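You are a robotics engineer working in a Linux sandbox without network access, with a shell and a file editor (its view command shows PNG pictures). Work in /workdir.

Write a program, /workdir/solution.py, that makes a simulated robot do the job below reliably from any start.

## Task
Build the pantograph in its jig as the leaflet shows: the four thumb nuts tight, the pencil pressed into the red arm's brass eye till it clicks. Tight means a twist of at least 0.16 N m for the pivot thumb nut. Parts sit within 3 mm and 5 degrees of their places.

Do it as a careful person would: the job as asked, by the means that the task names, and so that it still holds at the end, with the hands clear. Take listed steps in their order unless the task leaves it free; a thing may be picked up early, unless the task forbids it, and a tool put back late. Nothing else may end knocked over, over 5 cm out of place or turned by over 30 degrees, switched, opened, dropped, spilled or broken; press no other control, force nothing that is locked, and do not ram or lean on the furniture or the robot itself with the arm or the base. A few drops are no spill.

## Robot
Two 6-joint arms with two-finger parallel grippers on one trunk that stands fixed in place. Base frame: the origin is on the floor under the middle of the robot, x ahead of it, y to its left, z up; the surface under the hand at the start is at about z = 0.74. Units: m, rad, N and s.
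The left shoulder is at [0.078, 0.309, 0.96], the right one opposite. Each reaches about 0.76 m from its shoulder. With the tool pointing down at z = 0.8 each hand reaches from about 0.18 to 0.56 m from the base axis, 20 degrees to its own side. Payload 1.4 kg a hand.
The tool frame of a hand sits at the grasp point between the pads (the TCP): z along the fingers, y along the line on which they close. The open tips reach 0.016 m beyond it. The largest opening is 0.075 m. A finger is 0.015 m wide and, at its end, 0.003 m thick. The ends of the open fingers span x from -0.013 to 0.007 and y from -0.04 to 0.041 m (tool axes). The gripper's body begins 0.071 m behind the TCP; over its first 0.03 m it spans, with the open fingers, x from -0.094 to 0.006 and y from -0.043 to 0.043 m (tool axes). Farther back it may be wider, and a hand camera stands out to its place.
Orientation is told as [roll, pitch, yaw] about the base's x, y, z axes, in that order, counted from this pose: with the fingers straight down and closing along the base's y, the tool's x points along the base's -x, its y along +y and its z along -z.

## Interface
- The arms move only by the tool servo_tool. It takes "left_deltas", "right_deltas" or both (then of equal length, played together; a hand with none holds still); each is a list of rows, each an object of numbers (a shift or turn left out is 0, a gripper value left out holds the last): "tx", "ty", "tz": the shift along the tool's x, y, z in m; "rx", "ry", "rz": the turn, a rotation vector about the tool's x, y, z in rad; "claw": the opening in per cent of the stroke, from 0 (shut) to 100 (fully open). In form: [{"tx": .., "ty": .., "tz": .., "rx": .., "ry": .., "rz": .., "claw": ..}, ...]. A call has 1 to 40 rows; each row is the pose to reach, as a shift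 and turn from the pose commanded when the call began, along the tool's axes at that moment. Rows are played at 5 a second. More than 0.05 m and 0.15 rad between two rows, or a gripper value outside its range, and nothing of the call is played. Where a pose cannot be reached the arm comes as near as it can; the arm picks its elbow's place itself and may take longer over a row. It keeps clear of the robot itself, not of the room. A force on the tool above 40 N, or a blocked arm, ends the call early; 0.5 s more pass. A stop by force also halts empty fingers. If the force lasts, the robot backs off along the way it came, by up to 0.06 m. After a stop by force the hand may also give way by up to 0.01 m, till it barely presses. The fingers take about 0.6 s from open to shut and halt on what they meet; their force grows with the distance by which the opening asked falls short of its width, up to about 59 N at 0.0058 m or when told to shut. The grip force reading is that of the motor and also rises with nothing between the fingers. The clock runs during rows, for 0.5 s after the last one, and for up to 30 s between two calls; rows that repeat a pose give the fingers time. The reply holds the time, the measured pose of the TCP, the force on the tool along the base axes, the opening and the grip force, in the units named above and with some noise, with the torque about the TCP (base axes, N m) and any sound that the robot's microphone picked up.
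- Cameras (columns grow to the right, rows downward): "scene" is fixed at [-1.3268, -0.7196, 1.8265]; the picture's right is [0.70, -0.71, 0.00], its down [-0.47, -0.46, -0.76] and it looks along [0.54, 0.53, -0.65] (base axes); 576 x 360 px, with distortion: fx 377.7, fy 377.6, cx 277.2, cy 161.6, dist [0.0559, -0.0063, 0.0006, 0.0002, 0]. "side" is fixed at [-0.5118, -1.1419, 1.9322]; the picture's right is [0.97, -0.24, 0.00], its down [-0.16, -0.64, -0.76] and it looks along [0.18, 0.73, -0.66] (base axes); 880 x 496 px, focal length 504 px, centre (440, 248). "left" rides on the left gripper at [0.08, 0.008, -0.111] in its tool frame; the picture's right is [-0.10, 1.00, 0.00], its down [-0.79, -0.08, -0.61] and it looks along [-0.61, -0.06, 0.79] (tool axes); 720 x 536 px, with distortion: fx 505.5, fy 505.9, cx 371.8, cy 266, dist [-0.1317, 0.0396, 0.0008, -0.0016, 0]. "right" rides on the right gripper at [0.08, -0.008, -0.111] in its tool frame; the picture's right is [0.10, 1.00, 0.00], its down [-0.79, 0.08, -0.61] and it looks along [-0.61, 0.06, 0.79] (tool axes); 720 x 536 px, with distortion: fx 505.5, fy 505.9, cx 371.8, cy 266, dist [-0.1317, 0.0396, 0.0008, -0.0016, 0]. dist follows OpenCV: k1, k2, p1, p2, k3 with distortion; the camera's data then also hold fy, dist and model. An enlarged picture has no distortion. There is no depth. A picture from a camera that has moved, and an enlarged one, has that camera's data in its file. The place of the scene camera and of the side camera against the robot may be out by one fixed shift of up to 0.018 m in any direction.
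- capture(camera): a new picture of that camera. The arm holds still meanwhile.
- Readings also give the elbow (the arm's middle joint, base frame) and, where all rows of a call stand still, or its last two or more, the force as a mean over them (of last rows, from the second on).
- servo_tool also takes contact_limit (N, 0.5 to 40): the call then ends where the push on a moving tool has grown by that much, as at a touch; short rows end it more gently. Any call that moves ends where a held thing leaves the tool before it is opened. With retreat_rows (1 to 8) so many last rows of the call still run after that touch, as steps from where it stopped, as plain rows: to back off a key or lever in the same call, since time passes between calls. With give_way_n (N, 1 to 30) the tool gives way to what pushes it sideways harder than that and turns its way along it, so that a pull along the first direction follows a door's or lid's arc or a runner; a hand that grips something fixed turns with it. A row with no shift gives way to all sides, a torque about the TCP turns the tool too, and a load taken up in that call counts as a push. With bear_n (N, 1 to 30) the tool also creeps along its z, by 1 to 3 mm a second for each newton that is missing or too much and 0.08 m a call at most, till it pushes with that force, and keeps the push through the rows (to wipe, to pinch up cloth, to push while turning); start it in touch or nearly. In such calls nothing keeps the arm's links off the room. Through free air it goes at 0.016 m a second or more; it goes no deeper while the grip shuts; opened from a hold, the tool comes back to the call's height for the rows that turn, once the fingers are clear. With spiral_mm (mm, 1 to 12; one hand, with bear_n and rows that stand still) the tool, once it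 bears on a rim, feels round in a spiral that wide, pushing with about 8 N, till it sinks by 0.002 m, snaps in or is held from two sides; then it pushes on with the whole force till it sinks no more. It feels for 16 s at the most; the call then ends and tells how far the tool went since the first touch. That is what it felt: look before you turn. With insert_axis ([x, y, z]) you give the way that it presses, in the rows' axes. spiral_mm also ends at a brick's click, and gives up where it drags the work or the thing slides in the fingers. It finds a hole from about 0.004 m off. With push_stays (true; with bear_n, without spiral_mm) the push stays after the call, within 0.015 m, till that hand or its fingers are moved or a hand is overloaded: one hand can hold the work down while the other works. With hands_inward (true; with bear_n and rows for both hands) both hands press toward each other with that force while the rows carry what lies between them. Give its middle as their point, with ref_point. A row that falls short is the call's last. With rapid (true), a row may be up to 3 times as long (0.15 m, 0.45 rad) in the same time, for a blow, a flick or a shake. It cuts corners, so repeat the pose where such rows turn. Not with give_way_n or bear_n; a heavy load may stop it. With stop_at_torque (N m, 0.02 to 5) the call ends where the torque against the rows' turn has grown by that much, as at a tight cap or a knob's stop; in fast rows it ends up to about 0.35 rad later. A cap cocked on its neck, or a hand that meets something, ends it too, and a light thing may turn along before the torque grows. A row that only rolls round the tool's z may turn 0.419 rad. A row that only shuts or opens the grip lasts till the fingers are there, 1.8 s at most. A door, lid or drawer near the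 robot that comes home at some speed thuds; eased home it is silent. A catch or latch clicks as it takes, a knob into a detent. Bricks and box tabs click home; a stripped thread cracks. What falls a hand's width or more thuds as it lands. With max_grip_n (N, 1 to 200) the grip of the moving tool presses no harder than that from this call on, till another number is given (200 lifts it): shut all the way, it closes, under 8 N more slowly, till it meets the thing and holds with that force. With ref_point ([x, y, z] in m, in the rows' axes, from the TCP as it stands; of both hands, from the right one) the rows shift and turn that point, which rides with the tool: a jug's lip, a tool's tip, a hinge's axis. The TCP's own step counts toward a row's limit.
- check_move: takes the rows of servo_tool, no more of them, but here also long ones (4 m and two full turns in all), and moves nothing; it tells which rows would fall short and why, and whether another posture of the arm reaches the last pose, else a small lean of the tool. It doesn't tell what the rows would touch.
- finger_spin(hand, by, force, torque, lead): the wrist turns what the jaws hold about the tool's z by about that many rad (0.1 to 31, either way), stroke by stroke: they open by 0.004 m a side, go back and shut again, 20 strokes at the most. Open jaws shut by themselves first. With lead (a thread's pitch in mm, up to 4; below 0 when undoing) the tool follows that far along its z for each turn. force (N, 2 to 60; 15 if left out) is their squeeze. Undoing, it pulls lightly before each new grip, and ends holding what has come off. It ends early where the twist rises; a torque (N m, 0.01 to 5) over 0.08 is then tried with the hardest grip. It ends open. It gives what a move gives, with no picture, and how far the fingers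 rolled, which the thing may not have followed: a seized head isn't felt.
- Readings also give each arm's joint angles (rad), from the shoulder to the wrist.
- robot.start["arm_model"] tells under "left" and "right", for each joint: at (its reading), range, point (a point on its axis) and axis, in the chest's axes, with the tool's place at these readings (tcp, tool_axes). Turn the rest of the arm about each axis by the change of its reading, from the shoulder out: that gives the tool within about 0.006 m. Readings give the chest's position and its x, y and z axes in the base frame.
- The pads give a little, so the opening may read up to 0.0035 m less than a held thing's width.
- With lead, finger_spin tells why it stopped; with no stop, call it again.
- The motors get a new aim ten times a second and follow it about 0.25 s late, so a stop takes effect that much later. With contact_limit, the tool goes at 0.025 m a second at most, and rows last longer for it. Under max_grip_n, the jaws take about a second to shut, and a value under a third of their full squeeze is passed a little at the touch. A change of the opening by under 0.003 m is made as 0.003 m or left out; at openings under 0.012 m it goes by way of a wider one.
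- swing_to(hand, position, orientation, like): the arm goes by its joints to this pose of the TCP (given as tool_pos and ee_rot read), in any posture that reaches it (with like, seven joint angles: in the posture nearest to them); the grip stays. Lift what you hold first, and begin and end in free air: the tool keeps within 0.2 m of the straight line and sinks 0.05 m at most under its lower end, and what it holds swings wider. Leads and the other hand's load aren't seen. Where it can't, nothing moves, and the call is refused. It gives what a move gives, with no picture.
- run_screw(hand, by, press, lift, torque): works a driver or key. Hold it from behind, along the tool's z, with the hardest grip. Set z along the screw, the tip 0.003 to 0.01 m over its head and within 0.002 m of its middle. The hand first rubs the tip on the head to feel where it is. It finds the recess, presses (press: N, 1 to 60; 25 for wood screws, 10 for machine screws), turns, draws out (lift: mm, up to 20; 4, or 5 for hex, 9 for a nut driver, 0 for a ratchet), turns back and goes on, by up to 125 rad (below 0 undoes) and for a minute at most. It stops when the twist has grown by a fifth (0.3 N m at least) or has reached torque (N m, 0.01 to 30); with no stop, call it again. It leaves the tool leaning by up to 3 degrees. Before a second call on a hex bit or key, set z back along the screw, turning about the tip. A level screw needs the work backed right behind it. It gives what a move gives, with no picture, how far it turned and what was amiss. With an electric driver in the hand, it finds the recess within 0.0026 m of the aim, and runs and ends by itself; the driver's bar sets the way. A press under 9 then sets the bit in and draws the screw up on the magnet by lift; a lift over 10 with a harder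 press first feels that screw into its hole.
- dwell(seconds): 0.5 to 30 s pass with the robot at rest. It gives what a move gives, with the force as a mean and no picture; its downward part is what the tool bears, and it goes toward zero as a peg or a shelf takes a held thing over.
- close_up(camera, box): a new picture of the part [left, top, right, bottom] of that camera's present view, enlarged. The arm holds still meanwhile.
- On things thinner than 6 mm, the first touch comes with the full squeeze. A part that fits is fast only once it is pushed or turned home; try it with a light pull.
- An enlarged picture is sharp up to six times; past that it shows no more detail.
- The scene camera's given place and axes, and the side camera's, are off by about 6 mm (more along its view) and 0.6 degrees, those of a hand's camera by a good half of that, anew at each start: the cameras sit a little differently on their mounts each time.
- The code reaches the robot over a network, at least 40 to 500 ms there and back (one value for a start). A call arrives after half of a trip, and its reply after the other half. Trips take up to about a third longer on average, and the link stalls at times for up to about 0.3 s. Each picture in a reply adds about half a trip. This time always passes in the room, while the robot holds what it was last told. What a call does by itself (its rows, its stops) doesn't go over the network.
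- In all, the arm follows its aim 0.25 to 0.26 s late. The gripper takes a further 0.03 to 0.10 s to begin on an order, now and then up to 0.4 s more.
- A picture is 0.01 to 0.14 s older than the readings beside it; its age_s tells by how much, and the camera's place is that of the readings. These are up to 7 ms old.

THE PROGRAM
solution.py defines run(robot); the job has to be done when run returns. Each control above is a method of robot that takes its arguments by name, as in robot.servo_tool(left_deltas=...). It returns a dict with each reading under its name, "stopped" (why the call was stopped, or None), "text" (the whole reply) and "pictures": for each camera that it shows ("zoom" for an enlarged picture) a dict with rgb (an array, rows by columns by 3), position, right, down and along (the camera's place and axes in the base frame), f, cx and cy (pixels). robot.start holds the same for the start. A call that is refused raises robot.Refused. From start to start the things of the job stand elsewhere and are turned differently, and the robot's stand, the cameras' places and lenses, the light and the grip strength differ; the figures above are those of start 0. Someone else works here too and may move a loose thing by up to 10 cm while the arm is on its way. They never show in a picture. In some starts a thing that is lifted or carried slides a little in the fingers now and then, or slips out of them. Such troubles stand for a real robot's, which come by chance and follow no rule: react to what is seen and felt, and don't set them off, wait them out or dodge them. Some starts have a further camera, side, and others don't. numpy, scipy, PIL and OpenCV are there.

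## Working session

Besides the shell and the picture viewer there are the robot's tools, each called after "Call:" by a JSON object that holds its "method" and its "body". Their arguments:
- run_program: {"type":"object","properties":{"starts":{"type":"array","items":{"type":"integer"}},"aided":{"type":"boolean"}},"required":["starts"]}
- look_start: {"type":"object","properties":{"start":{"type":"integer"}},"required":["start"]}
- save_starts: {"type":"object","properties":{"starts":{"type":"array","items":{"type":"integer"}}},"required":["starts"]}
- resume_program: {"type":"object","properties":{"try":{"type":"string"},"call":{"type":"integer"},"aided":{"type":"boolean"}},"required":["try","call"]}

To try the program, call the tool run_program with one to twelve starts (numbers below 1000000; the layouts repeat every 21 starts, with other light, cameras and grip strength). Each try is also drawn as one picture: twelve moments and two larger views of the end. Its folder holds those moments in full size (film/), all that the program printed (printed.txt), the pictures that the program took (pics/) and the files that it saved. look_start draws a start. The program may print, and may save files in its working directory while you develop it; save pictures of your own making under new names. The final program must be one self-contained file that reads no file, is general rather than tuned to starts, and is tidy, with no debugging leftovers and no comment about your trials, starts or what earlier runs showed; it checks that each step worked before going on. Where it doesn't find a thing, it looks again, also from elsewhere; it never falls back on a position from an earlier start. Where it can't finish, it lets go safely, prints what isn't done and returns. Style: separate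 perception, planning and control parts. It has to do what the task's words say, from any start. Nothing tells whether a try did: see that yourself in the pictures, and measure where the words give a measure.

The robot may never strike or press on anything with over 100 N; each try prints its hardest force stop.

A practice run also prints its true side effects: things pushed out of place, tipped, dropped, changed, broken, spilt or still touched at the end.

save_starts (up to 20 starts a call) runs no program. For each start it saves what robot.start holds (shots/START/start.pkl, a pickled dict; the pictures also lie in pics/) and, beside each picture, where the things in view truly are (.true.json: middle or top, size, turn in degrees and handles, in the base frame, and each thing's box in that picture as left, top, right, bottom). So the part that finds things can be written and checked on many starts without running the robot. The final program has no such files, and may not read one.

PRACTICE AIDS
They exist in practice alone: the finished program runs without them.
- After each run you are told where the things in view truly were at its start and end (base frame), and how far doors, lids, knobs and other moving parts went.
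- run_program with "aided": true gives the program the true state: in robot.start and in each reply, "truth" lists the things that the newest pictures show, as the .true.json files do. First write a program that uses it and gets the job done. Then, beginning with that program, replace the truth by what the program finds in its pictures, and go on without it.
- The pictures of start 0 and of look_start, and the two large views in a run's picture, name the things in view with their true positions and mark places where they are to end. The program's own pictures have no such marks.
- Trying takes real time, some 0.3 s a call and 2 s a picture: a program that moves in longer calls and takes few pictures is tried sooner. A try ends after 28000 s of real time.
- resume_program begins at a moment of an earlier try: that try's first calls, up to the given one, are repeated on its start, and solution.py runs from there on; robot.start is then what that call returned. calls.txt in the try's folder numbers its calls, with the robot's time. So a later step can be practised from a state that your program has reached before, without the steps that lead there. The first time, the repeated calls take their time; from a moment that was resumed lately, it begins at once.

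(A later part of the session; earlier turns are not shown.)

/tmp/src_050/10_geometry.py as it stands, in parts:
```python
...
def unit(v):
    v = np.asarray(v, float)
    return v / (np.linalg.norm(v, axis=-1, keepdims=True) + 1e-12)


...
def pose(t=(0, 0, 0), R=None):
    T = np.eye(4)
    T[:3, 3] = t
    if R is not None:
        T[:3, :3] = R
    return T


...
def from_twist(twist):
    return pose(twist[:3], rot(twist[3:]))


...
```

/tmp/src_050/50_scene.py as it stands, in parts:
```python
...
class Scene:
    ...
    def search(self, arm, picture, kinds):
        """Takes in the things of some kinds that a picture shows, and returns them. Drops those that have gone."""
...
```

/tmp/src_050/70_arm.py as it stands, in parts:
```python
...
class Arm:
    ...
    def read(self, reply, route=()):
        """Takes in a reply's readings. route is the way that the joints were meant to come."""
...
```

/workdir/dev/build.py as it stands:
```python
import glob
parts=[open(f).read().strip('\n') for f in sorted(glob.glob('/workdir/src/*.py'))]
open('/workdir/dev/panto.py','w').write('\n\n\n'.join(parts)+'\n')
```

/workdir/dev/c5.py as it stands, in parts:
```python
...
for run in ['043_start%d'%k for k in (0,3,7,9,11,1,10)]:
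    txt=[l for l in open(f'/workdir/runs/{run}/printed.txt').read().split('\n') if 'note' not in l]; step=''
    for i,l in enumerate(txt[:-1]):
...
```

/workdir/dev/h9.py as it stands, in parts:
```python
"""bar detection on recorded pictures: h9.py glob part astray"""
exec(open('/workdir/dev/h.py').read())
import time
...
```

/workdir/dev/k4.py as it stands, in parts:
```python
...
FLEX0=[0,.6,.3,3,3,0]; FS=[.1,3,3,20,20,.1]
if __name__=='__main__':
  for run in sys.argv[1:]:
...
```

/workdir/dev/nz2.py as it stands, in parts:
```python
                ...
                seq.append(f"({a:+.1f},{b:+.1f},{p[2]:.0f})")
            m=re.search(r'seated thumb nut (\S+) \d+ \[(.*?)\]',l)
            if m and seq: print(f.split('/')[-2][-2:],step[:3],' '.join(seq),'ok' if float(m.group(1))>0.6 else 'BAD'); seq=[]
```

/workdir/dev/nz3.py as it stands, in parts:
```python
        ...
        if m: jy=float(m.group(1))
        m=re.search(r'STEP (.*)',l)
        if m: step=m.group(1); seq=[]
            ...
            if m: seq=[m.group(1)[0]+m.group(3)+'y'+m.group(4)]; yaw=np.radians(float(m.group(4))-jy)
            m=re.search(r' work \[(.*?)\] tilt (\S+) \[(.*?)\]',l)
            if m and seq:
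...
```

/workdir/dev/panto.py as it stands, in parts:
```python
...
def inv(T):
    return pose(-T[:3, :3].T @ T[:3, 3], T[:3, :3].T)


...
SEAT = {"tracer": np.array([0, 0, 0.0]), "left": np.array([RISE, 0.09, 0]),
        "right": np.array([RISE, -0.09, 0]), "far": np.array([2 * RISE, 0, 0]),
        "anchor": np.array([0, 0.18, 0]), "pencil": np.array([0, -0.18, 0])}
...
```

```bash
cd /workdir && sed -n '60,130p;216,290p' runs/050_start73/printed.txt | cut -c1-210
```

```text
[206 342s] STEP tracer
[215 353s]   occupant None
[217 362s]  inspect: not seen tracer post [432.7 139.6 768.8] False
[220 383s]  pick tracer post 0.73 left RELAY 12.9 0.024 rough [673  43 764] L50 y-40 -> False lying
[223 404s]   nofix
[223 404s]   measure tracer post 0.82 85 [-0.7 -0.7  0.7] [667.9  21.4 749.2] yaw 161 tilt 90.8
tracer: the tracer post is out of reach
[223 404s] REGROUP [('left', None, 0.0359)]
[ck 224 call 224 t=406]
[224 406s] STEP tracer
[233 416s]   occupant None
[236 438s]  pick tracer post 0.72 left RELAY 12.9 0.032 rough [676  37 763] L50 y-14 -> False lying
[239 459s]   nofix
[239 459s]   measure tracer post 0.8 81 [ 2.8 -0.8  2. ] [672.   21.2 750.5] yaw 172 tilt 90.6
tracer: the tracer post is out of reach
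[239 459s] REGROUP [('left', None, 0.0441)]
[ck 240 call 240 t=462]
[240 462s] STEP tracer
[249 471s]   occupant None
[252 490s]  pick tracer post 0.77 left RELAY 14.1 0.032 rough [675  37 762] L47 y2 -> False lying
[255 513s]   nofix
[255 513s]   measure tracer post 0.92 76 [2.3 1.4 0.6] [671.3  22.9 749.2] yaw -172 tilt 90.6
tracer: the tracer post is out of reach
[255 513s] REGROUP [('left', None, 0.0441)]
[ck 256 call 256 t=516]
[256 516s] STEP tracer
[265 525s]   occupant None
[268 547s]  pick tracer post 0.74 left RELAY 14.0 0.028 rough [674  44 762] L47 y-56 -> False lying
[272 570s]   measure tracer post 0.88 85 [-1.7  1.4 -0.1] [669.1  22.4 748.3] yaw -169 tilt 90.2
[284 587s]   work [105.8   2.    6.8] tilt 91.1 [0.8, -0.3, 2.9] 
[290 604s]  pick tracer post 0.6 right RELAY 9.4 0.018  [492  14 778] L20 y66 -> [416 -49 778] L20 y31 lying
[294 610s]   measure tracer post 0.67 77 [-0.2  0.2 -0.4] [501.3  35.6 768.5] yaw -159 tilt 89.6
[303 620s]   hold 0.58 52 [1.9 0.2 2.5] [0.3 2.6 0.2] 0.0171
[304 624s]   work [ 23.9 -77.7   8.2] tilt 89.3 [0.1, -0.5, 4.4] 
[310 641s]  pick tracer post 0.67 right RELAY 9.0 0.018  [417 -51 779] L1 y32 -> [408 -60 779] L0 y61 lying
[316 659s]   measure tracer post 0.83 76 [-0.2  0.6 -1.5] [402.  -59.  767.4] yaw 120 tilt 90.0
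[324 668s]   hold 0.74 49 [ 0.9  0.2 -0.7] [-0.  -0.5 -0. ] 0.0173
[325 672s]   work [ 24.6 -76.1   6.6] tilt 90.2 [0.2, -0.3, 3.3] 
[331 686s]  pick tracer post 0.69 left final 6.0 0.006  [420 -38 778] L34 y59 -> [375  23 788] L58 y1 lying
[335 691s]   measure tracer post 0.74 85 [ 0.4  0.  -0.4] [397.5 -76.8 769.1] yaw -71 tilt 91.1
[343 702s]   hold 0.83 61 [ 0.7 -0.5  0.3] [0.1 0.8 0.2] 0.0046
[345 704s]   nofix
[346 704s]   hold 0.86 60 [ 0.7 -0.5 -0. ] [0.1 2.1 0.4] 0.0046
[349 712s]   work [-11.2  10.2  -9.3] tilt 0.9 [-6.1, 3.3, 10.4] 
[352 715s]   seated tracer post 0.92 51 [-0.   0.2 -0.1]
[ck 352 call 352 t=715]
[352 715s] STEP yellow arm
[354 720s]  inspect: not seen anchor arm [507.9 310.3 758.9] False
[354 720s] seek [507.9 310.3 758.9]
[358 724s]   nofix
[360 728s] survey
[368 741s]   nofix
yellow arm: no anchor arm is found
[420 841s] REGROUP [('left', None, 0.0745)]
[ck 420 call 420 t=841]
[420 841s] STEP far
[422 841s]   seated pivot post 0.0 0 [0. 0. 0.]
[425 844s]   seated pivot post 0.75 56 [-0.3 -0.1  0.1]
[428 848s]   seated pivot post 0.87 55 [ 0.2 -0.4 -0.7]
[ck 428 call 428 t=848]
[428 848s] STEP left
[429 848s]   seated pivot post 0.0 0 [0. 0. 0.]
[432 851s]   seated pivot post 0.86 55 [-0.4  0.1 -0.1]
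[ck 432 call 432 t=851]
[432 851s] STEP anchor
[433 851s]   seated anchor block 0.0 0 [0. 0. 0.]
[436 854s]   seated anchor block 0.95 87 [ 1.   0.2 -1.4]
[ck 436 call 436 t=854]
[436 854s] STEP yellow arm
[436 854s] seek [507.9 310.3 758.9]
[440 861s]  pick anchor arm 0.91 left final 5.2 0.018  [436 151 775] L20 y59 -> [521  91 790] L20 y-39 
[844 1715s] STEP tracer nut
[846 1720s]   nofix
[846 1720s]  pick thumb nut 0.77 right final 3.7 0.026  [ 339 -152  758] L10 y1 -> [384  21 804] L10 y46 
[850 1727s]   measure thumb nut 0.89 75 [-1.9 -1.2 -0.3] [ 339.8 -153.4  739.7] yaw 0 tilt 1.8
[859 1737s]   hold 0.84 75 [-0.8  0.1  1.3] [-0.1 -1.2  0. ] 0.0245
[862 1739s]   hold 0.85 75 [-1.3  0.3  2.2] [-0.1 -1.8  0. ] 0.0245
[868 1746s]   work [-0.6 -0.7 36.8] tilt 0.2 [-2.9, -1.7, 5.8] 
[872 1749s]   hold 0.83 75 [-1.5  0.3  2.4] [-0.1 -2.   0. ] 0.0245
[877 1755s]   work [-0.5 -0.7 36.5] tilt 0.1 [-2.3, -2.0, 5.4] 
[881 1758s]   hold 0.83 75 [-1.6  0.3  2.7] [-0.1 -2.   0. ] 0.0245
[885 1764s]   work [ 0.6  0.7 35.6] tilt 0.4 [-2.4, -2.5, 4.4] 
[889 1767s]   hold 0.85 75 [-1.7  0.3  2.8] [-0.2 -2.2  0. ] 0.0245
[893 1772s]   work [-1.9 -2.2 34.1] tilt 0.2 [-1.7, -2.4, 3.6] 
[896 1775s]   nofix
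[897 1775s]   hold 0.91 75 [-1.8  0.4  3. ] [-0.2 -2.4  0. ] 0.0245
[900 1780s]   work [-1.4  0.3 33.9] tilt 0.3 [-2.3, -2.6, 3.9] 
[902 1783s]   note heard: thud
[904 1783s]   seated thumb nut 0.32 75 [ 0.2 -0.1  3.7]
[907 1785s]   seated thumb nut 0.21 76 [ 0.5 -0.4  8.1]
[910 1788s]   seated thumb nut 0.33 75 [ 0.2 -0.1  1. ]
[910 1788s]  strokes ('left', array([   0.,   46., -126.]))
[921 1817s]   twists 
tracer nut: the left arm was stopped: stopped in row 4 (left hand): the held thing left the tool; the commanded pose is now the measured one
[921 1817s] REGROUP [('left', None, 0.0)]
[ck 922 call 922 t=1819]
[922 1819s] STEP tracer nut
[924 1819s]   seated thumb nut 0.39 75 [-0.5 -0.1 -0.5]
[927 1822s]   seated thumb nut 0.33 75 [-0.2 -0.1  0.6]
[930 1826s]   seated thumb nut 0.27 75 [ 0.3  0.2 -0.2]
[930 1826s]  strokes ('right', array([ 10., 132., -40.]))
[940 1856s]   twists 0.06
tracer nut: the fingers closed to 0.0042 m on the nut
[940 1856s] REGROUP [('right', None, 0.0042)]
[ck 941 call 941 t=1858]
[941 1858s] STEP tracer nut
[943 1858s]   seated thumb nut 0.28 75 [-0.   0.2  8.2]
[946 1864s]   seated thumb nut 0.19 76 [ 0.7 -0.4  8.5]
[949 1867s]   seated thumb nut 0.39 75 [-0.1  0.1  2.8]
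[949 1867s]  strokes ('right', array([  0., 146., -26.]))
[952 1875s]   nofix
[956 1888s]   twists 0.12
tracer nut: the fingers closed to 0.0042 m on the nut
[956 1888s] REGROUP [('right', None, 0.0042)]
[ck 957 call 957 t=1891]
[957 1891s] STEP tracer nut
[957 1891s] seek [ 341.6 -152.1  749.2]
[963 1900s] survey
[965 1904s]   nofix
[1019 2018s]   nofix
tracer nut: no thumb nut is found
[1021 2022s] REGROUP [('left', None, 0.0747)]
[ck 1021 call 1021 t=2022]
[1021 2022s] STEP tracer nut
[1021 2022s] seek [ 341.6 -152.1  749.2]
[1029 2039s] survey
[1031 2043s]   nofix
[1045 2072s]   nofix
tracer nut: no thumb nut is found
[1087 2160s] REGROUP [('left', None, 0.0747)]
[ck 1087 call 1087 t=2160]
[1087 2160s] STEP tracer nut
[1087 2160s] seek [ 341.6 -152.1  749.2]
[1095 2176s] survey
[1151 2296s]   nofix
tracer nut: no thumb nut is found
                                                                                                                                                                                                                  
```

```bash
cd /workdir && grep -h -c "" /dev/null; ls runs | sed 's/_.*//' | sort | uniq -c | tail -22 | tr '\n' ' '; echo; grep -n -E "left the tool|slipped out" runs/0[345]*_start*/printed.txt | cut -c1-150
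```

```text
0
      1 029       1 030       1 031       1 032       1 033       1 034       3 035       1 036       1 037       1 038       1 039       1 040       1 041       1 042      12 043       1 044       1 045       1 046      12 047       1 048      12 049      12 050 
runs/043_start0/printed.txt:138:right nut: the right arm was stopped: stopped in row 16 (right hand): the held thing left the tool; the commanded pose
runs/043_start0/printed.txt:144:right nut: the right arm was stopped: stopped in row 16 (right hand): the held thing left the tool; the commanded pose
runs/043_start0/printed.txt:186:right nut: the right arm was stopped: stopped in row 14 (right hand): the held thing left the tool; the commanded pose
runs/043_start0/printed.txt:193:right nut: the right arm was stopped: stopped in row 13 (right hand): the held thing left the tool; the commanded pose
runs/043_start0/printed.txt:231:tracer nut: the left arm was stopped: stopped in row 14 (left hand): the held thing left the tool; the commanded pose 
runs/043_start10/printed.txt:228:right nut: the right arm was stopped: stopped in row 10 (right hand): the held thing left the tool; the commanded pos
runs/043_start10/printed.txt:310:tracer nut: the left arm was stopped: stopped in row 14 (left hand): the held thing left the tool; the commanded pose
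runs/043_start3/printed.txt:192:far nut: the left arm was stopped: stopped in row 14 (left hand): the held thing left the tool; the commanded pose is 
runs/043_start3/printed.txt:199:far nut: the left arm was stopped: stopped in row 13 (left hand): the held thing left the tool; the commanded pose is 
runs/043_start9/printed.txt:119:left nut: the right arm was stopped: stopped in row 5 (right hand): the held thing left the tool; the commanded pose i
runs/043_start9/printed.txt:131:left nut: the left arm was stopped: stopped in row 16 (left hand): the held thing left the tool; the commanded pose is
runs/043_start9/printed.txt:142:right nut: the right arm was stopped: stopped in row 15 (right hand): the held thing left the tool; the commanded pose
runs/043_start9/printed.txt:148:right nut: the right arm was stopped: stopped in row 17 (right hand): the held thing left the tool; the commanded pose
runs/043_start9/printed.txt:159:tracer nut: the right arm was stopped: stopped in row 15 (right hand): the held thing left the tool; the commanded pos
runs/043_start9/printed.txt:165:tracer nut: the left arm was stopped: stopped in row 17 (left hand): the held thing left the tool; the commanded pose 
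runs/043_start9/printed.txt:172:left nut: the left arm was stopped: stopped in row 17 (left hand): the held thing left the tool; the commanded pose is
runs/043_start9/printed.txt:178:left nut: the left arm was stopped: stopped in row 16 (left hand): the held thing left the tool; the commanded pose is
runs/043_start9/printed.txt:191:right nut: the right arm was stopped: stopped in row 17 (right hand): the held thing left the tool; the commanded pose
runs/043_start9/printed.txt:198:tracer nut: the left arm was stopped: stopped in row 15 (left hand): the held thing left the tool; the commanded pose 
runs/043_start9/printed.txt:205:tracer nut: the right arm was stopped: stopped in row 16 (right hand): the held thing left the tool; the commanded pos
runs/047_start34/printed.txt:115:yellow arm: the left arm was stopped: stopped in row 7 (left hand): the held thing left the tool; the commanded pose 
runs/047_start36/printed.txt:138:far nut: the left arm was stopped: stopped in row 8 (left hand): the held thing left the tool; the commanded pose is 
runs/047_start40/printed.txt:54:tracer: the right arm was stopped: stopped in row 5 (right hand): the held thing left the tool; the commanded pose is 
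runs/049_start60/printed.txt:60:tracer: the left arm was stopped: stopped in row 5 (left hand): the held thing left the tool; the commanded pose is no
runs/050_start70/printed.txt:117:far nut: the right arm was stopped: stopped in row 13 (right hand): the held thing left the tool; the commanded pose 
runs/050_start73/printed.txt:238:tracer nut: the left arm was stopped: stopped in row 4 (left hand): the held thing left the tool; the commanded pose 
runs/050_start75/printed.txt:39:anchor: the left arm was stopped: stopped in row 5 (left hand): the held thing left the tool; the commanded pose is no
runs/050_start75/printed.txt:152:right nut: the right arm was stopped: stopped in row 11 (right hand): the held thing left the tool; the commanded pos
runs/050_start75/printed.txt:161:right nut: the right arm was stopped: stopped in row 13 (right hand): the held thing left the tool; the commanded pos
runs/050_start76/printed.txt:19:left: the left arm was stopped: stopped in row 19 (left hand): the held thing left the tool; the commanded pose is now
runs/050_start76/printed.txt:137:tracer: the left arm was stopped: stopped in row 3 (left hand): the held thing left the tool; the commanded pose is n
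runs/050_start76/printed.txt:162:tracer: the left arm was stopped: stopped in row 15 (left hand): the held thing left the tool; the commanded pose is 
runs/050_start78/printed.txt:137:far nut: the left arm was stopped: stopped in row 10 (left hand): the held thing left the tool; the commanded pose is
runs/050_start81/printed.txt:61:tracer: the left arm was stopped: stopped in row 3 (left hand): the held thing left the tool; the commanded pose is no
```

```bash
cd /workdir && sed -n '155,182p;199,235p' runs/050_start81/printed.txt | cut -c1-180; sed -n '137,195p' runs/050_start75/printed.txt | cut -c1-180
```

```text
[702 1297s] STEP right nut
[706 1306s]   nofix
[706 1306s]  pick thumb nut 0.79 right final 2.3 0.026  [ 468 -245  759] L20 y13 -> [492  -6 805] L20 y32 
[709 1311s]   nofix
[710 1311s]   measure thumb nut 0.82 79 [-2.7 -0.  -1.4] [ 468.8 -243.6  738.6] yaw -2 tilt 2.0
[717 1320s]   hold 0.86 80 [-2.6  0.3  1.2] [-0.1 -1.7  0. ] 0.0246
[720 1321s]   hold 0.88 80 [-3.1  0.3  1.9] [-0.2 -1.6  0.1] 0.0246
[730 1330s]   work [109.1 -88.5  35.6] tilt 0.3 [-5.5, -3.5, 5.3] 
[734 1334s]   hold 0.81 80 [-3.4  0.3  2.4] [-0.2 -1.7  0.1] 0.0246
[736 1337s]   work [105.7 -90.9  33.4] tilt 0.6 [-1.9, -0.8, 4.7] 
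[740 1340s]   seated thumb nut 0.35 75 [0.  0.  9.1]
[743 1342s]   seated thumb nut 0.32 75 [0.  0.2 0.6]
[746 1346s]   seated thumb nut 0.32 75 [-0.3  0.5  2.8]
[746 1346s]  strokes ('right', array([ 20., 123., -49.]))
[756 1369s]   twists 0.10
right nut: the fingers closed to 0.0042 m on the nut
[756 1369s] REGROUP [('right', None, 0.0042)]
[ck 757 call 757 t=1371]
[757 1371s] STEP right nut
[759 1371s]   seated thumb nut 0.28 75 [-0.6 -0.5  0.1]
[762 1376s]   seated thumb nut 0.38 76 [ 0.5 -0.1  5.9]
[765 1380s]   seated thumb nut 0.33 77 [-0.2  0.   6.8]
[765 1380s]  strokes ('right', array([ 20., 120., -29.]))
[776 1400s]   twists 0.05
right nut: the fingers closed to 0.0000 m on the nut
[776 1400s] REGROUP [('right', None, 0.0)]
[ck 777 call 777 t=1403]
[777 1403s] STEP tracer nut
[880 1627s] STEP right nut
[880 1627s] seek [ 422.9 -273.   749.2]
[888 1643s] survey
[922 1749s]  inspect: not seen thumb nut [498.5 -18.6 769.2] True
[922 1749s]  pick thumb nut 0.56 right RELAY 12.5 0.028 rough [493 -58 779] L35 y82 -> False 
[928 1792s]   measure thumb nut 0.53 73 [-5.1 11.7  7.2] [489.6 -29.7 767.2] yaw 1 tilt 2.3
right nut: the fingers closed to 0.0000 m on the thumb nut
[946 1808s] REGROUP [('right', None, 0.0399)]
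[ck 947 call 947 t=1810]
[947 1810s] STEP right nut
[951 1852s]  inspect: not seen thumb nut [489.6 -29.4 776.5] True
[951 1852s]  pick thumb nut 0.41 left RELAY 13.8 0.028 rough [494 -36 790] L20 y-55 -> False 
[954 1885s]   measure hidden
right nut: the fingers closed to 0.0000 m on the thumb nut
[961 1893s] REGROUP [('left', None, 0.0399)]
[ck 962 call 962 t=1895]
[962 1895s] STEP right nut
[964 1928s]  inspect: not seen thumb nut [489.6 -29.4 776.5] True
[966 1959s]  inspect: not seen thumb nut [498.5 -18.6 769.2] False
[966 1959s]  pick thumb nut 0.26 left RELAY 14.6 0.028 rough [494 -33 792] L20 y-37 -> False 
[969 1992s]   measure hidden
right nut: the fingers closed to 0.0000 m on the thumb nut
[973 1998s] REGROUP [('left', None, 0.0399)]
[ck 974 call 974 t=2000]
[974 2000s] STEP right nut
[976 2032s]  pick thumb nut 0.55 left RELAY 15.2 0.028 rough [490 -43 783] L20 y-56 -> False 
[979 2065s]   measure hidden
right nut: the fingers closed to 0.0000 m on the thumb nut
                                                                                                                                                                                    
[585 1052s] STEP right nut
[589 1061s]   nofix
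[589 1061s]  pick thumb nut 0.76 right final 2.1 0.026  [ 338 -359  758] L10 y-29 -> [ 494 -100  804] L10 y32 
[592 1067s]   nofix
[593 1067s]   measure thumb nut 0.88 75 [-0.1  0.5 -0.6] [ 340.7 -360.1  739.4] yaw 4 tilt 1.7
[601 1077s]   hold 0.93 75 [-3.1  0.3  1.7] [-0.  -1.3  0. ] 0.0245
[604 1078s]   hold 0.95 75 [-3.5  0.4  2.3] [-0.  -1.5  0. ] 0.0245
[607 1083s]   work [106.8 -90.3  37.3] tilt 0.3 [-5.2, -1.7, 4.4] 
[611 1086s]   hold 0.87 75 [-2.6  0.3  4.3] [-0.1 -1.9  0. ] 0.0242
[614 1090s]   work [105.5 -91.4  33.9] tilt 0.7 [-1.0, -1.1, 5.3] 
[618 1093s]   seated thumb nut 0.2 75 [0.1 0.  3. ]
[621 1096s]   seated thumb nut 0.28 75 [ 0.4 -0.5  9.1]
[624 1099s]   seated thumb nut 0.17 76 [ 0.2 -0.3  5.9]
[624 1099s]  strokes ('right', array([ 10., 112., -60.]))
[633 1119s]   twists 
right nut: the right arm was stopped: stopped in row 11 (right hand): the held thing left the tool; the commanded pose is now the measured one
[633 1119s] REGROUP [('right', None, 0.0)]
[ck 634 call 634 t=1122]
[634 1122s] STEP right nut
[636 1122s]   seated thumb nut 0.24 75 [-0.2 -0.  14.1]
[639 1124s]   seated thumb nut 0.29 75 [ 0.5 -0.4  0.9]
[642 1127s]   seated thumb nut 0.21 75 [-0.1  0.6 -0.3]
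[642 1127s]  strokes ('right', array([ 28., 112., -60.]))
[650 1149s]   twists 
right nut: the right arm was stopped: stopped in row 13 (right hand): the held thing left the tool; the commanded pose is now the measured one
[650 1149s] REGROUP [('right', None, 0.0)]
[ck 651 call 651 t=1151]
[651 1151s] STEP tracer nut
[654 1154s]  pick thumb nut 0.8 right final 4.7 0.026  [ 733 -222  758] L49 y15 -> [383 -16 804] L50 y47 
[657 1159s]   nofix
[657 1159s]   measure thumb nut 0.93 87 [ 0.2 -1.1 -0.5] [ 737.6 -221.9  739.5] yaw -0 tilt 0.4
[665 1170s]   hold 0.86 37 [-3.5  0.2  0.8] [-0.1 -3.4  0.1] 0.0245
[668 1171s]   hold 0.97 37 [-4.   0.4  1.6] [-0.  -3.6  0.1] 0.0245
[672 1176s]   work [-1.6 -0.7 31.8] tilt 0.7 [0.1, -0.1, 2.2] 
[676 1180s]   seated thumb nut 0.91 85 [-0.5 -0.2  5.9]
[676 1180s]  strokes ('right', array([  0., 129., -43.]))
[734 1353s]   twists 0.07 0.07 0.06 0.06 0.08 0.03 0.06 0.10 0.04 0.08 0.09 0.05 -0.35!14/15 -0.41!0/15 -0.35!0/15
[736 1353s]   seated thumb nut 0.75 75 [ 0.6 -1.2  2.2]
[ck 736 call 736 t=1353]
[736 1353s] STEP right nut
[737 1353s]   seated thumb nut 0.0 0 [0. 0. 0.]
[740 1358s]   seated thumb nut 0.24 75 [-0.5  0.5  8.8]
[743 1361s]   seated thumb nut 0.22 76 [-0.3  1.1  3.1]
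[743 1361s]  strokes ('right', array([ 46., 112., -60.]))
[750 1384s]   twists 0.07
right nut: the fingers closed to 0.0040 m on the nut
[750 1384s] REGROUP [('right', None, 0.004)]
[ck 751 call 751 t=1386]
[751 1386s] STEP right nut
[751 1386s] seek [ 737.6 -220.8  749.3]
[757 1397s] survey
[769 1419s]  pick thumb nut 0.79 right final 3.3 0.026  [423 -77 779] L27 y45 -> [ 493 -101  805] L28 y32 
[773 1425s]   measure thumb nut 0.9 80 [-0.4 -0.7  0.2] [426.3 -74.  760.3] yaw 2 tilt 1.5
[782 1434s]   hold 0.84 83 [-0.2  0.3 -0.1] [-0.1 -1.3  0. ] 0.0248
[785 1436s]   hold 0.85 83 [-0.2  0.3 -0.1] [-0.1 -1.2  0. ] 0.0248
[789 1441s]   work [106.8 -90.7  31.3] tilt 0.8 [-1.4, -0.5, 2.8] 
[793 1444s]   seated thumb nut 0.88 78 [ 0.4 -0.3  5.6]
[793 1444s]  strokes ('right', array([ 46., 109., -40.]))
[858 1629s]   twists 0.05 0.05 0.07 0.06 0.06 0.02 0.04 0.08 0.06 0.06 0.08 0.08 0.06 0.06 -0.22!11/13 -0.13!0/13 -0.31!0/13
```

```bash
cd /workdir && cat dev/mo.py; python dev/mo.py 3 640 050_start75:604,611 050_start81:734 050_start73:897 050_start75:785 050_start75:668
```

```text
import cv2,numpy as np,sys,glob
# mo.py cols width run:n[,n..] ...
cols,w=int(sys.argv[1]),int(sys.argv[2]); ims=[]
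for a in sys.argv[3:]:
    run,ns=a.split(':')
    if '_' not in run: run=sorted(glob.glob(f'/workdir/runs/*_start{run}'))[-1].split('/')[-1]
    for n in ns.split(','):
        f=glob.glob(f'/workdir/runs/{run}/o/{int(n):04d}_*.jpg')[0]
        im=cv2.imread(f); im=cv2.resize(im,(w,w*536//720),interpolation=cv2.INTER_AREA); cv2.putText(im,f'{run[4:]} {n}',(5,20),0,0.6,(255,0,255),2); ims.append(im)
while len(ims)%cols: ims.append(ims[0]*0)
cv2.imwrite('/workdir/m1.png',np.vstack([np.hstack(ims[i:i+cols]) for i in range(0,len(ims),cols)]))
```

View /workdir/m1.png

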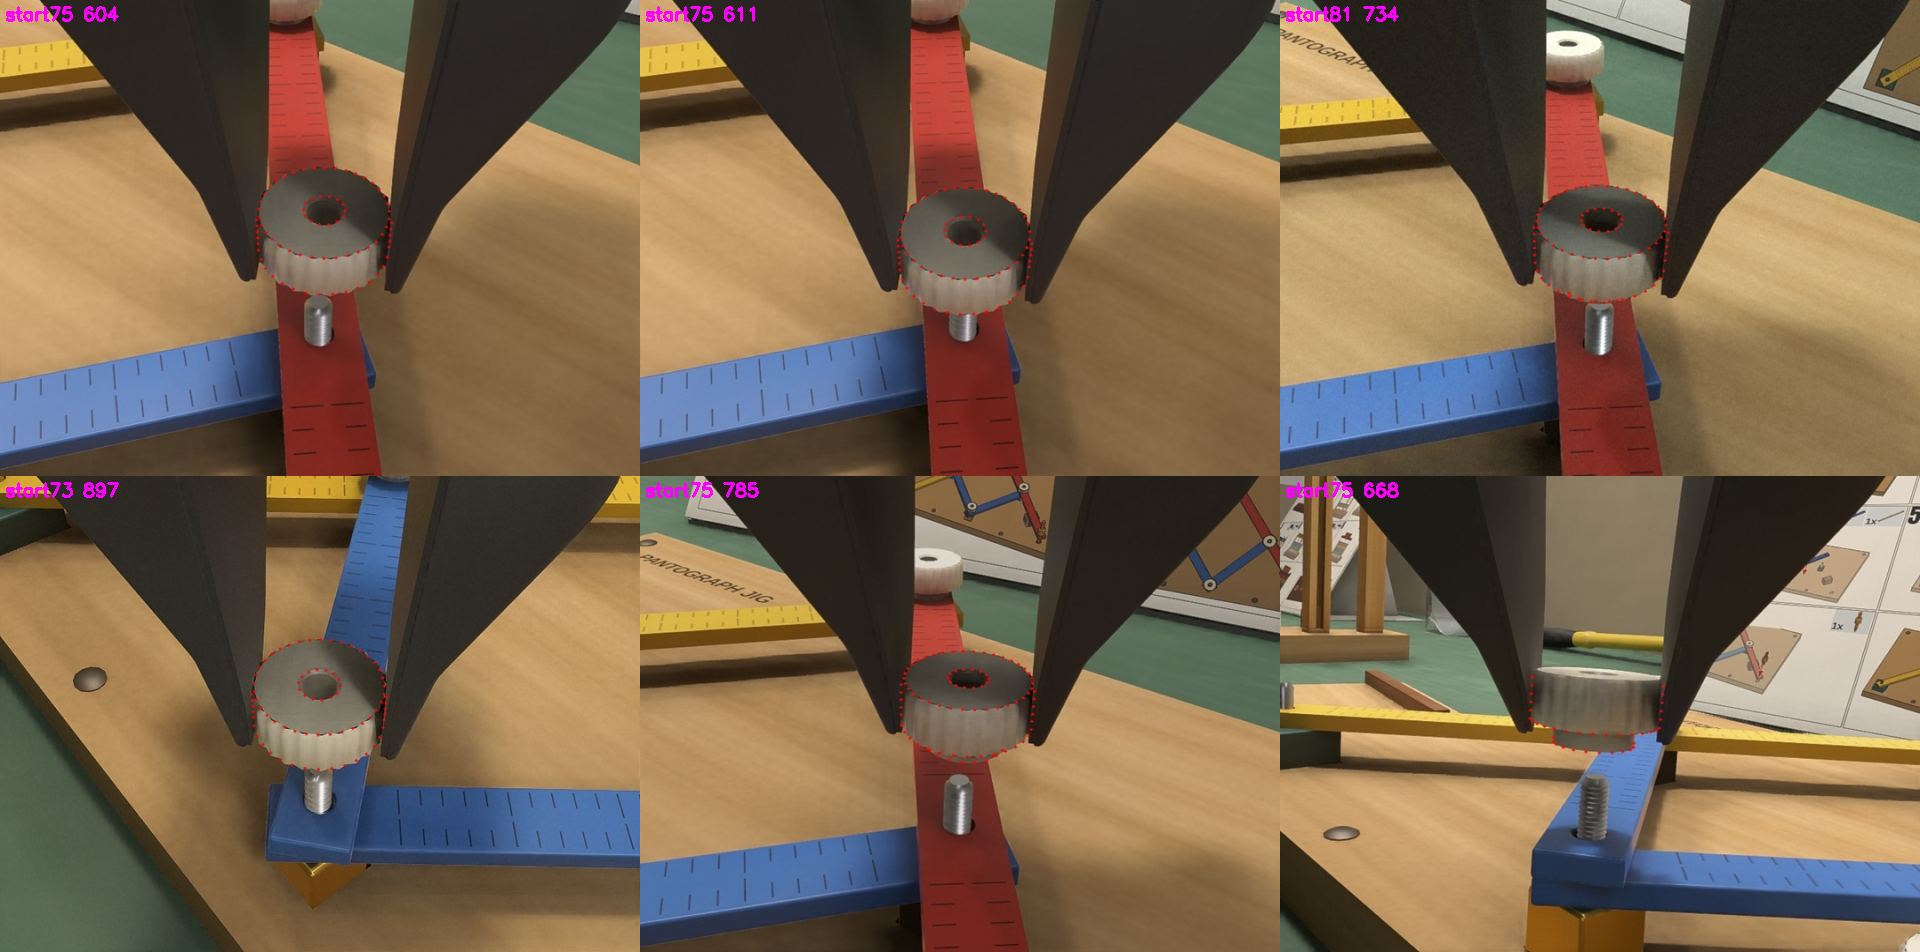

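```bash
cd /workdir && python dev/build.py && cat > dev/nb.py <<'EOF'
exec(open('/workdir/dev/h.py').read())
import re
def collect(runs):
    out=[]
    for run in runs:
        step=None; seq=None
        for l in open(f'/workdir/runs/{run}/printed.txt'):
            m=re.search(r'STEP (.*)',l)
            if m: step=m.group(1); seq=None
            if not(step and step.endswith('nut')): continue
            if re.search(r'pick thumb nut .* final',l): seq=[]
            if seq is None: continue
            m=re.search(r'^\[(\d+) .* hold (\S+) \d+ \[(.*?)\] \[(.*?)\]',l)
            if m: seq.append(['hold',int(m.group(1)),np.array(m.group(3).split(),float)/1000,np.radians(np.array(m.group(4).split(),float))])
            m=re.search(r' work \[(.*?)\] tilt',l)
            if m: seq.append(['work',np.array(m.group(1).split(),float)/1000-SEAT[step.split()[0]],False])
            m=re.search(r'seated thumb nut (\S+)',l)
            if m:
                if seq and seq[-1][0]=='work': seq[-1][2]=float(m.group(1))>0.6; out.append((run,step,seq))
                seq=None
    return out
def replay(item,locate):
    run,step,seq=item; hold=None; res=[]
    for e in seq:
        if e[0]=='hold':
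            c=case(run,e[1],'held'); arm=c.arm
            if hold is not None: arm.hold=hold
            old=from_twist(np.r_[e[2],e[3]])@inv(arm.grasp.tool)
            fit=locate(arm,c.data); hold=fit.pose if fit.support>0.55 else arm.hold
        else:
            R=(inv(c.scene.jig)@arm.pose)[:3,:3]
            p=e[1]+R@(hold-old)[:3,3]
            ah=unit((R@arm.calibration.mount[:3,2])*(1,1,0))
            res.append((np.degrees(np.arcsin(-arm.pose[2,0])),p@ah*1000,p@np.cross(Z,ah)*1000,p[2]*1000,e[2],fit.support))
    return res
def report(name,res):
    a=np.array(sum(res,[]),float); ent=a[:,4]>0; s=name
    for lo,hi in((-50,25),(25,38),(38,70)):
        k=(a[:,0]>lo)&(a[:,0]<=hi); e=a[k&ent]; n=a[k&~ent]
        s+=f'\n   L{lo}..{hi}: in n={len(e)} a={e[:,1].mean():+.1f}±{e[:,1].std():.1f} b±{e[:,2].std():.1f} z={e[:,3].mean():.1f}±{e[:,3].std():.1f} max {e[:,3].max():.1f} | out n={len(n)} z={n[:,3].mean():.1f}±{n[:,3].std():.1f} min {n[:,3].min():.1f}  sup {a[k,5].mean():.2f}'
    print(s,flush=True)
if __name__=='__main__':
    items=collect([os.path.basename(r) for r in sorted(glob.glob('/workdir/runs/050_start*')+glob.glob('/workdir/runs/049_start*'))])
    print(len(items))
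    import functools
    _case=case; cache={}
    def case(run,n,tag):
        if (run,n) not in cache:
            c=_case(run,n,tag); cache[run,n]=(c,c.arm.hold.copy())
        c,h=cache[run,n]; c.arm.hold=h.copy(); return c
    fe=panto.fit_edges
    for sw in (0.0001,0.0003,0.001):
        panto.fit_edges=functools.partial(fe,swell=sw)
        report(f'swell {sw}',[replay(i,panto.locate_held) for i in items])
EOF
time python dev/nb.py
```

```text
45
swell 0.0001
   L-50..25: in n=16 a=+0.7±1.0 b±0.3 z=30.7±1.3 max 33.7 | out n=47 z=35.7±0.9 min 33.5  sup 0.87
   L25..38: in n=13 a=-0.6±0.8 b±0.3 z=31.1±0.7 max 32.3 | out n=5 z=36.5±0.6 min 35.9  sup 0.85
   L38..70: in n=13 a=-1.5±0.9 b±0.6 z=31.6±0.5 max 32.1 | out n=12 z=36.5±1.1 min 35.0  sup 0.85
swell 0.0003
   L-50..25: in n=16 a=+0.7±1.1 b±0.3 z=30.7±1.4 max 33.9 | out n=47 z=35.8±0.9 min 33.7  sup 0.87
   L25..38: in n=13 a=-0.9±1.1 b±0.3 z=31.2±0.7 max 32.4 | out n=5 z=36.6±0.6 min 36.1  sup 0.84
   L38..70: in n=13 a=-2.1±0.9 b±0.6 z=31.7±0.5 max 32.2 | out n=12 z=36.7±1.1 min 35.2  sup 0.83
swell 0.001
   L-50..25: in n=16 a=+0.7±1.1 b±0.3 z=30.8±1.4 max 33.9 | out n=47 z=35.9±0.9 min 33.8  sup 0.86
   L25..38: in n=13 a=-1.0±1.1 b±0.3 z=31.3±0.7 max 32.4 | out n=5 z=36.6±0.6 min 36.1  sup 0.84
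   L38..70: in n=13 a=-2.2±0.8 b±0.6 z=31.7±0.5 max 32.2 | out n=12 z=36.8±1.1 min 35.2  sup 0.83
real	0m50.724s
user	0m48.706s
sys	0m0.789s
```

```bash
cd /workdir && sed -n '132,146p' runs/047_start36/printed.txt | cut -c1-170; echo; sed -n '110,126p' runs/050_start70/printed.txt | cut -c1-170; echo; sed -n '130,146p' runs/050_start78/printed.txt | cut -c1-170; echo; sed -n '32,46p' runs/050_start75/printed.txt | cut -c1-170;echo; sed -n '55,66p' runs/050_start81/printed.txt | cut -c1-170; echo; sed -n '12,30p' runs/050_start76/printed.txt | cut -c1-170
```

```text
[448 723s]   hold 0.81 86 [-3.5 -0.   0.1] [ 0.  -0.6 -0. ] 0.0242
[451 724s]   hold 0.83 86 [-3.6 -0.   0.3] [ 0.2 -0.9 -0.1] 0.0242
[453 728s]   work [213.7   0.3  30.6] tilt 0.5 [-3.3, 0.9, 4.1] 
[456 731s]   seated thumb nut 0.74 82 [-0.2  0.1  5.7]
[456 731s]  strokes ('left', array([ 46.,  23., -63.]))
[509 862s]   twists 0.09 0.07 0.09 0.06 0.05 0.10 0.08 0.08 0.05 0.08 0.07 0.09 0.13 0.06
far nut: the left arm was stopped: stopped in row 8 (left hand): the held thing left the tool; the commanded pose is now the measured one
[509 862s] REGROUP [('left', None, 0.0)]
[ck 510 call 510 t=864]
[510 864s] STEP far nut
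[511 864s]   seated thumb nut 0.86 59 [-0.3 -0.1  2.5]
[511 864s]  strokes ('left', array([ 46.,  29., -57.]))
[596 1022s]   twists 0.10 0.05 -0.02!2/8 0.10 0.07 0.09 0.09 -0.03!2/8 0.06 0.08 0.08 0.06 0.15 -0.20!1/8 -0.14!0/8 -0.35!0/8
[597 1022s]   seated thumb nut 0.68 66 [-0.2  0.6  0.1]
[ck 597 call 597 t=1022]

[330 622s]   measure thumb nut 0.72 81 [-0.7 -0.4  0.8] [ 433.9 -283.8  740.8] yaw -0 tilt 1.1
[337 632s]   hold 0.71 83 [-0.9  0.2  2.2] [ 0.2 -1.1 -0.1] 0.0244
[340 634s]   hold 0.86 83 [-1.5  0.2  3. ] [ 0.3 -0.9 -0.1] 0.0244
[343 639s]   work [213.6  -0.6  31. ] tilt 0.4 [0.7, -0.3, 4.9] 
[347 642s]   seated thumb nut 0.83 79 [-0.1 -0.6  5.9]
[347 642s]  strokes ('right', array([ 46.,  97., -29.]))
[367 693s]   twists 0.07 0.08 0.06
far nut: the right arm was stopped: stopped in row 13 (right hand): the held thing left the tool; the commanded pose is now the measured one
[367 693s] REGROUP [('right', None, 0.0)]
[ck 368 call 368 t=696]
[368 696s] STEP far nut
[369 696s]   seated thumb nut 0.81 84 [-0.4 -0.3  4.5]
[369 696s]  strokes ('left', array([ 41.,  23., -80.]))
[448 899s]   twists 0.10 0.09 0.08 0.07 0.03 0.08 0.04 0.10 0.07 0.13 0.04 0.10 0.10 0.09 0.09 0.12 0.30 -0.22!0/9 -0.29!1/9 -0.28!0/9
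[450 899s]   seated thumb nut 0.83 82 [-0.3  0.6  0.3]
[ck 450 call 450 t=899]
[450 899s] STEP left nut

[429 676s]   nofix
[430 676s]   hold 0.84 86 [ 0.4 -0.2 -1.2] [-0.4 -0.7  0.4] 0.0246
[433 677s]   hold 0.8 86 [ 0.2 -0.3 -1. ] [-0.6 -0.8  0.5] 0.0246
[440 685s]   work [212.9   0.5  31.3] tilt 1.0 [-1.1, 0.2, 4.5] 
[443 688s]   seated thumb nut 0.76 82 [-0.4  0.5  6. ]
[443 688s]  strokes ('left', array([ 46.,  23., -63.]))
[488 787s]   twists 0.07 0.05 0.09 0.07 0.12 0.04 0.10 0.07 0.07
far nut: the left arm was stopped: stopped in row 10 (left hand): the held thing left the tool; the commanded pose is now the measured one
[488 787s] REGROUP [('left', None, 0.0)]
[ck 489 call 489 t=790]
[489 790s] STEP far nut
[490 790s]   seated thumb nut 0.77 48 [-0.3 -0.1  3.7]
[490 790s]  strokes ('left', array([ 46.,  26., -46.]))
[573 974s]   twists 0.09 0.10 0.11 0.08 0.09 0.11 0.08 0.07 0.08 0.12 0.10 0.06 0.11 0.06 0.10 0.09 0.12 0.08 0.15 -0.23!3/7 -0.33!0/7 -0.31!0/7
[574 974s]   nofix
[574 974s]   seated thumb nut 0.82 83 [-0.3  2.   1.7]
[ck 574 call 574 t=974]

[123 196s]   work [  96.9 -100.4  -10.5] tilt 0.5 [-3.1, -1.4, 6.8] 
[126 199s]   seated pivot post 1.0 54 [ 0.4 -0.2 -0. ]
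[ck 126 call 126 t=199]
[126 199s] STEP anchor
[130 210s]  pick anchor block 0.76 left final 2.1 0.032  [325 -39 776] L1 y-20 -> [377 167 780] L0 y2 
[133 215s]   nofix
[134 215s]   measure anchor block 0.83 120 [-1.4 -0.4  0.3] [324.7 -40.4 740. ] yaw 70 tilt 0.7
anchor: the left arm was stopped: stopped in row 5 (left hand): the held thing left the tool; the commanded pose is now the measured one
[139 221s] REGROUP [('left', 'anchor block', 0.0)]
[140 223s] seek [324.6 -40.4 740. ]
[ck 144 call 144 t=233]
[144 233s] STEP anchor
[155 249s]   occupant None
[157 255s]  pick anchor block 0.78 left final 2.4 0.032  [330 -37 776] L1 y-111 -> [377 167 780] L0 y2 
[161 260s]   measure anchor block 0.85 121 [-0.4 -0.6 -1.9] [328.5 -39.2 737.7] yaw 69 tilt 0.1

[230 475s]  pick tracer post 0.76 right RELAY 9.2 0.018  [489 -61 778] L19 y35 -> [416  11 778] L20 y32 lying
[234 481s]   measure tracer post 0.85 72 [ 1.8  0.6 -0.4] [510.2 -47.9 767.9] yaw 40 tilt 92.2
[249 495s]   hold 0.83 49 [2.1 0.5 0.2] [0.  2.1 0.2] 0.0171
[250 498s]   work [ 22.4 -75.9   8.1] tilt 89.2 [-0.5, 0.2, 3.1] 
[256 514s]  pick tracer post 0.74 left final 5.9 0.006  [396  -2 780] L30 y-147 -> [375  82 788] L58 y2 lying
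[260 519s]   measure tracer post 0.78 82 [ 0.6 -0.2 -1.5] [434.1  21.2 766.7] yaw 125 tilt 90.0
tracer: the left arm was stopped: stopped in row 3 (left hand): the held thing left the tool; the commanded pose is now the measured one
[271 529s] REGROUP [('left', 'tracer post', 0.0)]
[272 531s] seek [418.1  11.  740. ]
[ck 274 call 274 t=536]
[274 536s] STEP tracer
[283 545s]   occupant None

[105 226s]   seated pivot post 0.81 63 [-0.4  0.5  0.3]
[ck 105 call 105 t=226]
[105 226s] STEP left
[107 234s]   nofix
[107 234s]  pick pivot post 0.75 left final 2.4 0.018  [330 -37 775] L21 y-84 -> [440 312 780] L20 y2 
[110 243s]   nofix
[111 243s]   measure pivot post 0.87 77 [-0.8 -3.1 -1.3] [330.4 -44.4 738.6] yaw 94 tilt 0.1
left: the left arm was stopped: stopped in row 19 (left hand): the held thing left the tool; the commanded pose is now the measured one
[118 256s] REGROUP [('left', 'pivot post', 0.0)]
[119 257s] seek [330.4 -44.3 740. ]
[ck 127 call 127 t=273]
[127 273s] STEP left
[138 291s]   occupant None
[140 300s]  pick pivot post 0.61 left final 3.3 0.006  [294 201 791] L20 y-92 -> [441 314 795] L20 y-28 
[144 308s]   measure pivot post 0.74 77 [ 0.9 -2.  -1.5] [293.8 195.5 738.5] yaw 28 tilt 0.6
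[152 319s]   hold 1.0 45 [-0.9 -0.2 -1.7] [ 0.   0.5 -0.2] 0.0041
[155 322s]   hold 0.98 45 [-1.  -0.1 -1.7] [0.3 0.7 0.1] 0.0041
[165 336s]   work [83.  95.8  3.2] tilt 3.1 [-7.1, 0.1, 17.1] 
[169 340s]   hold 0.92 44 [-0.9 -0.2 -1.8] [-0.2  0.5 -0.9] 0.0041
```

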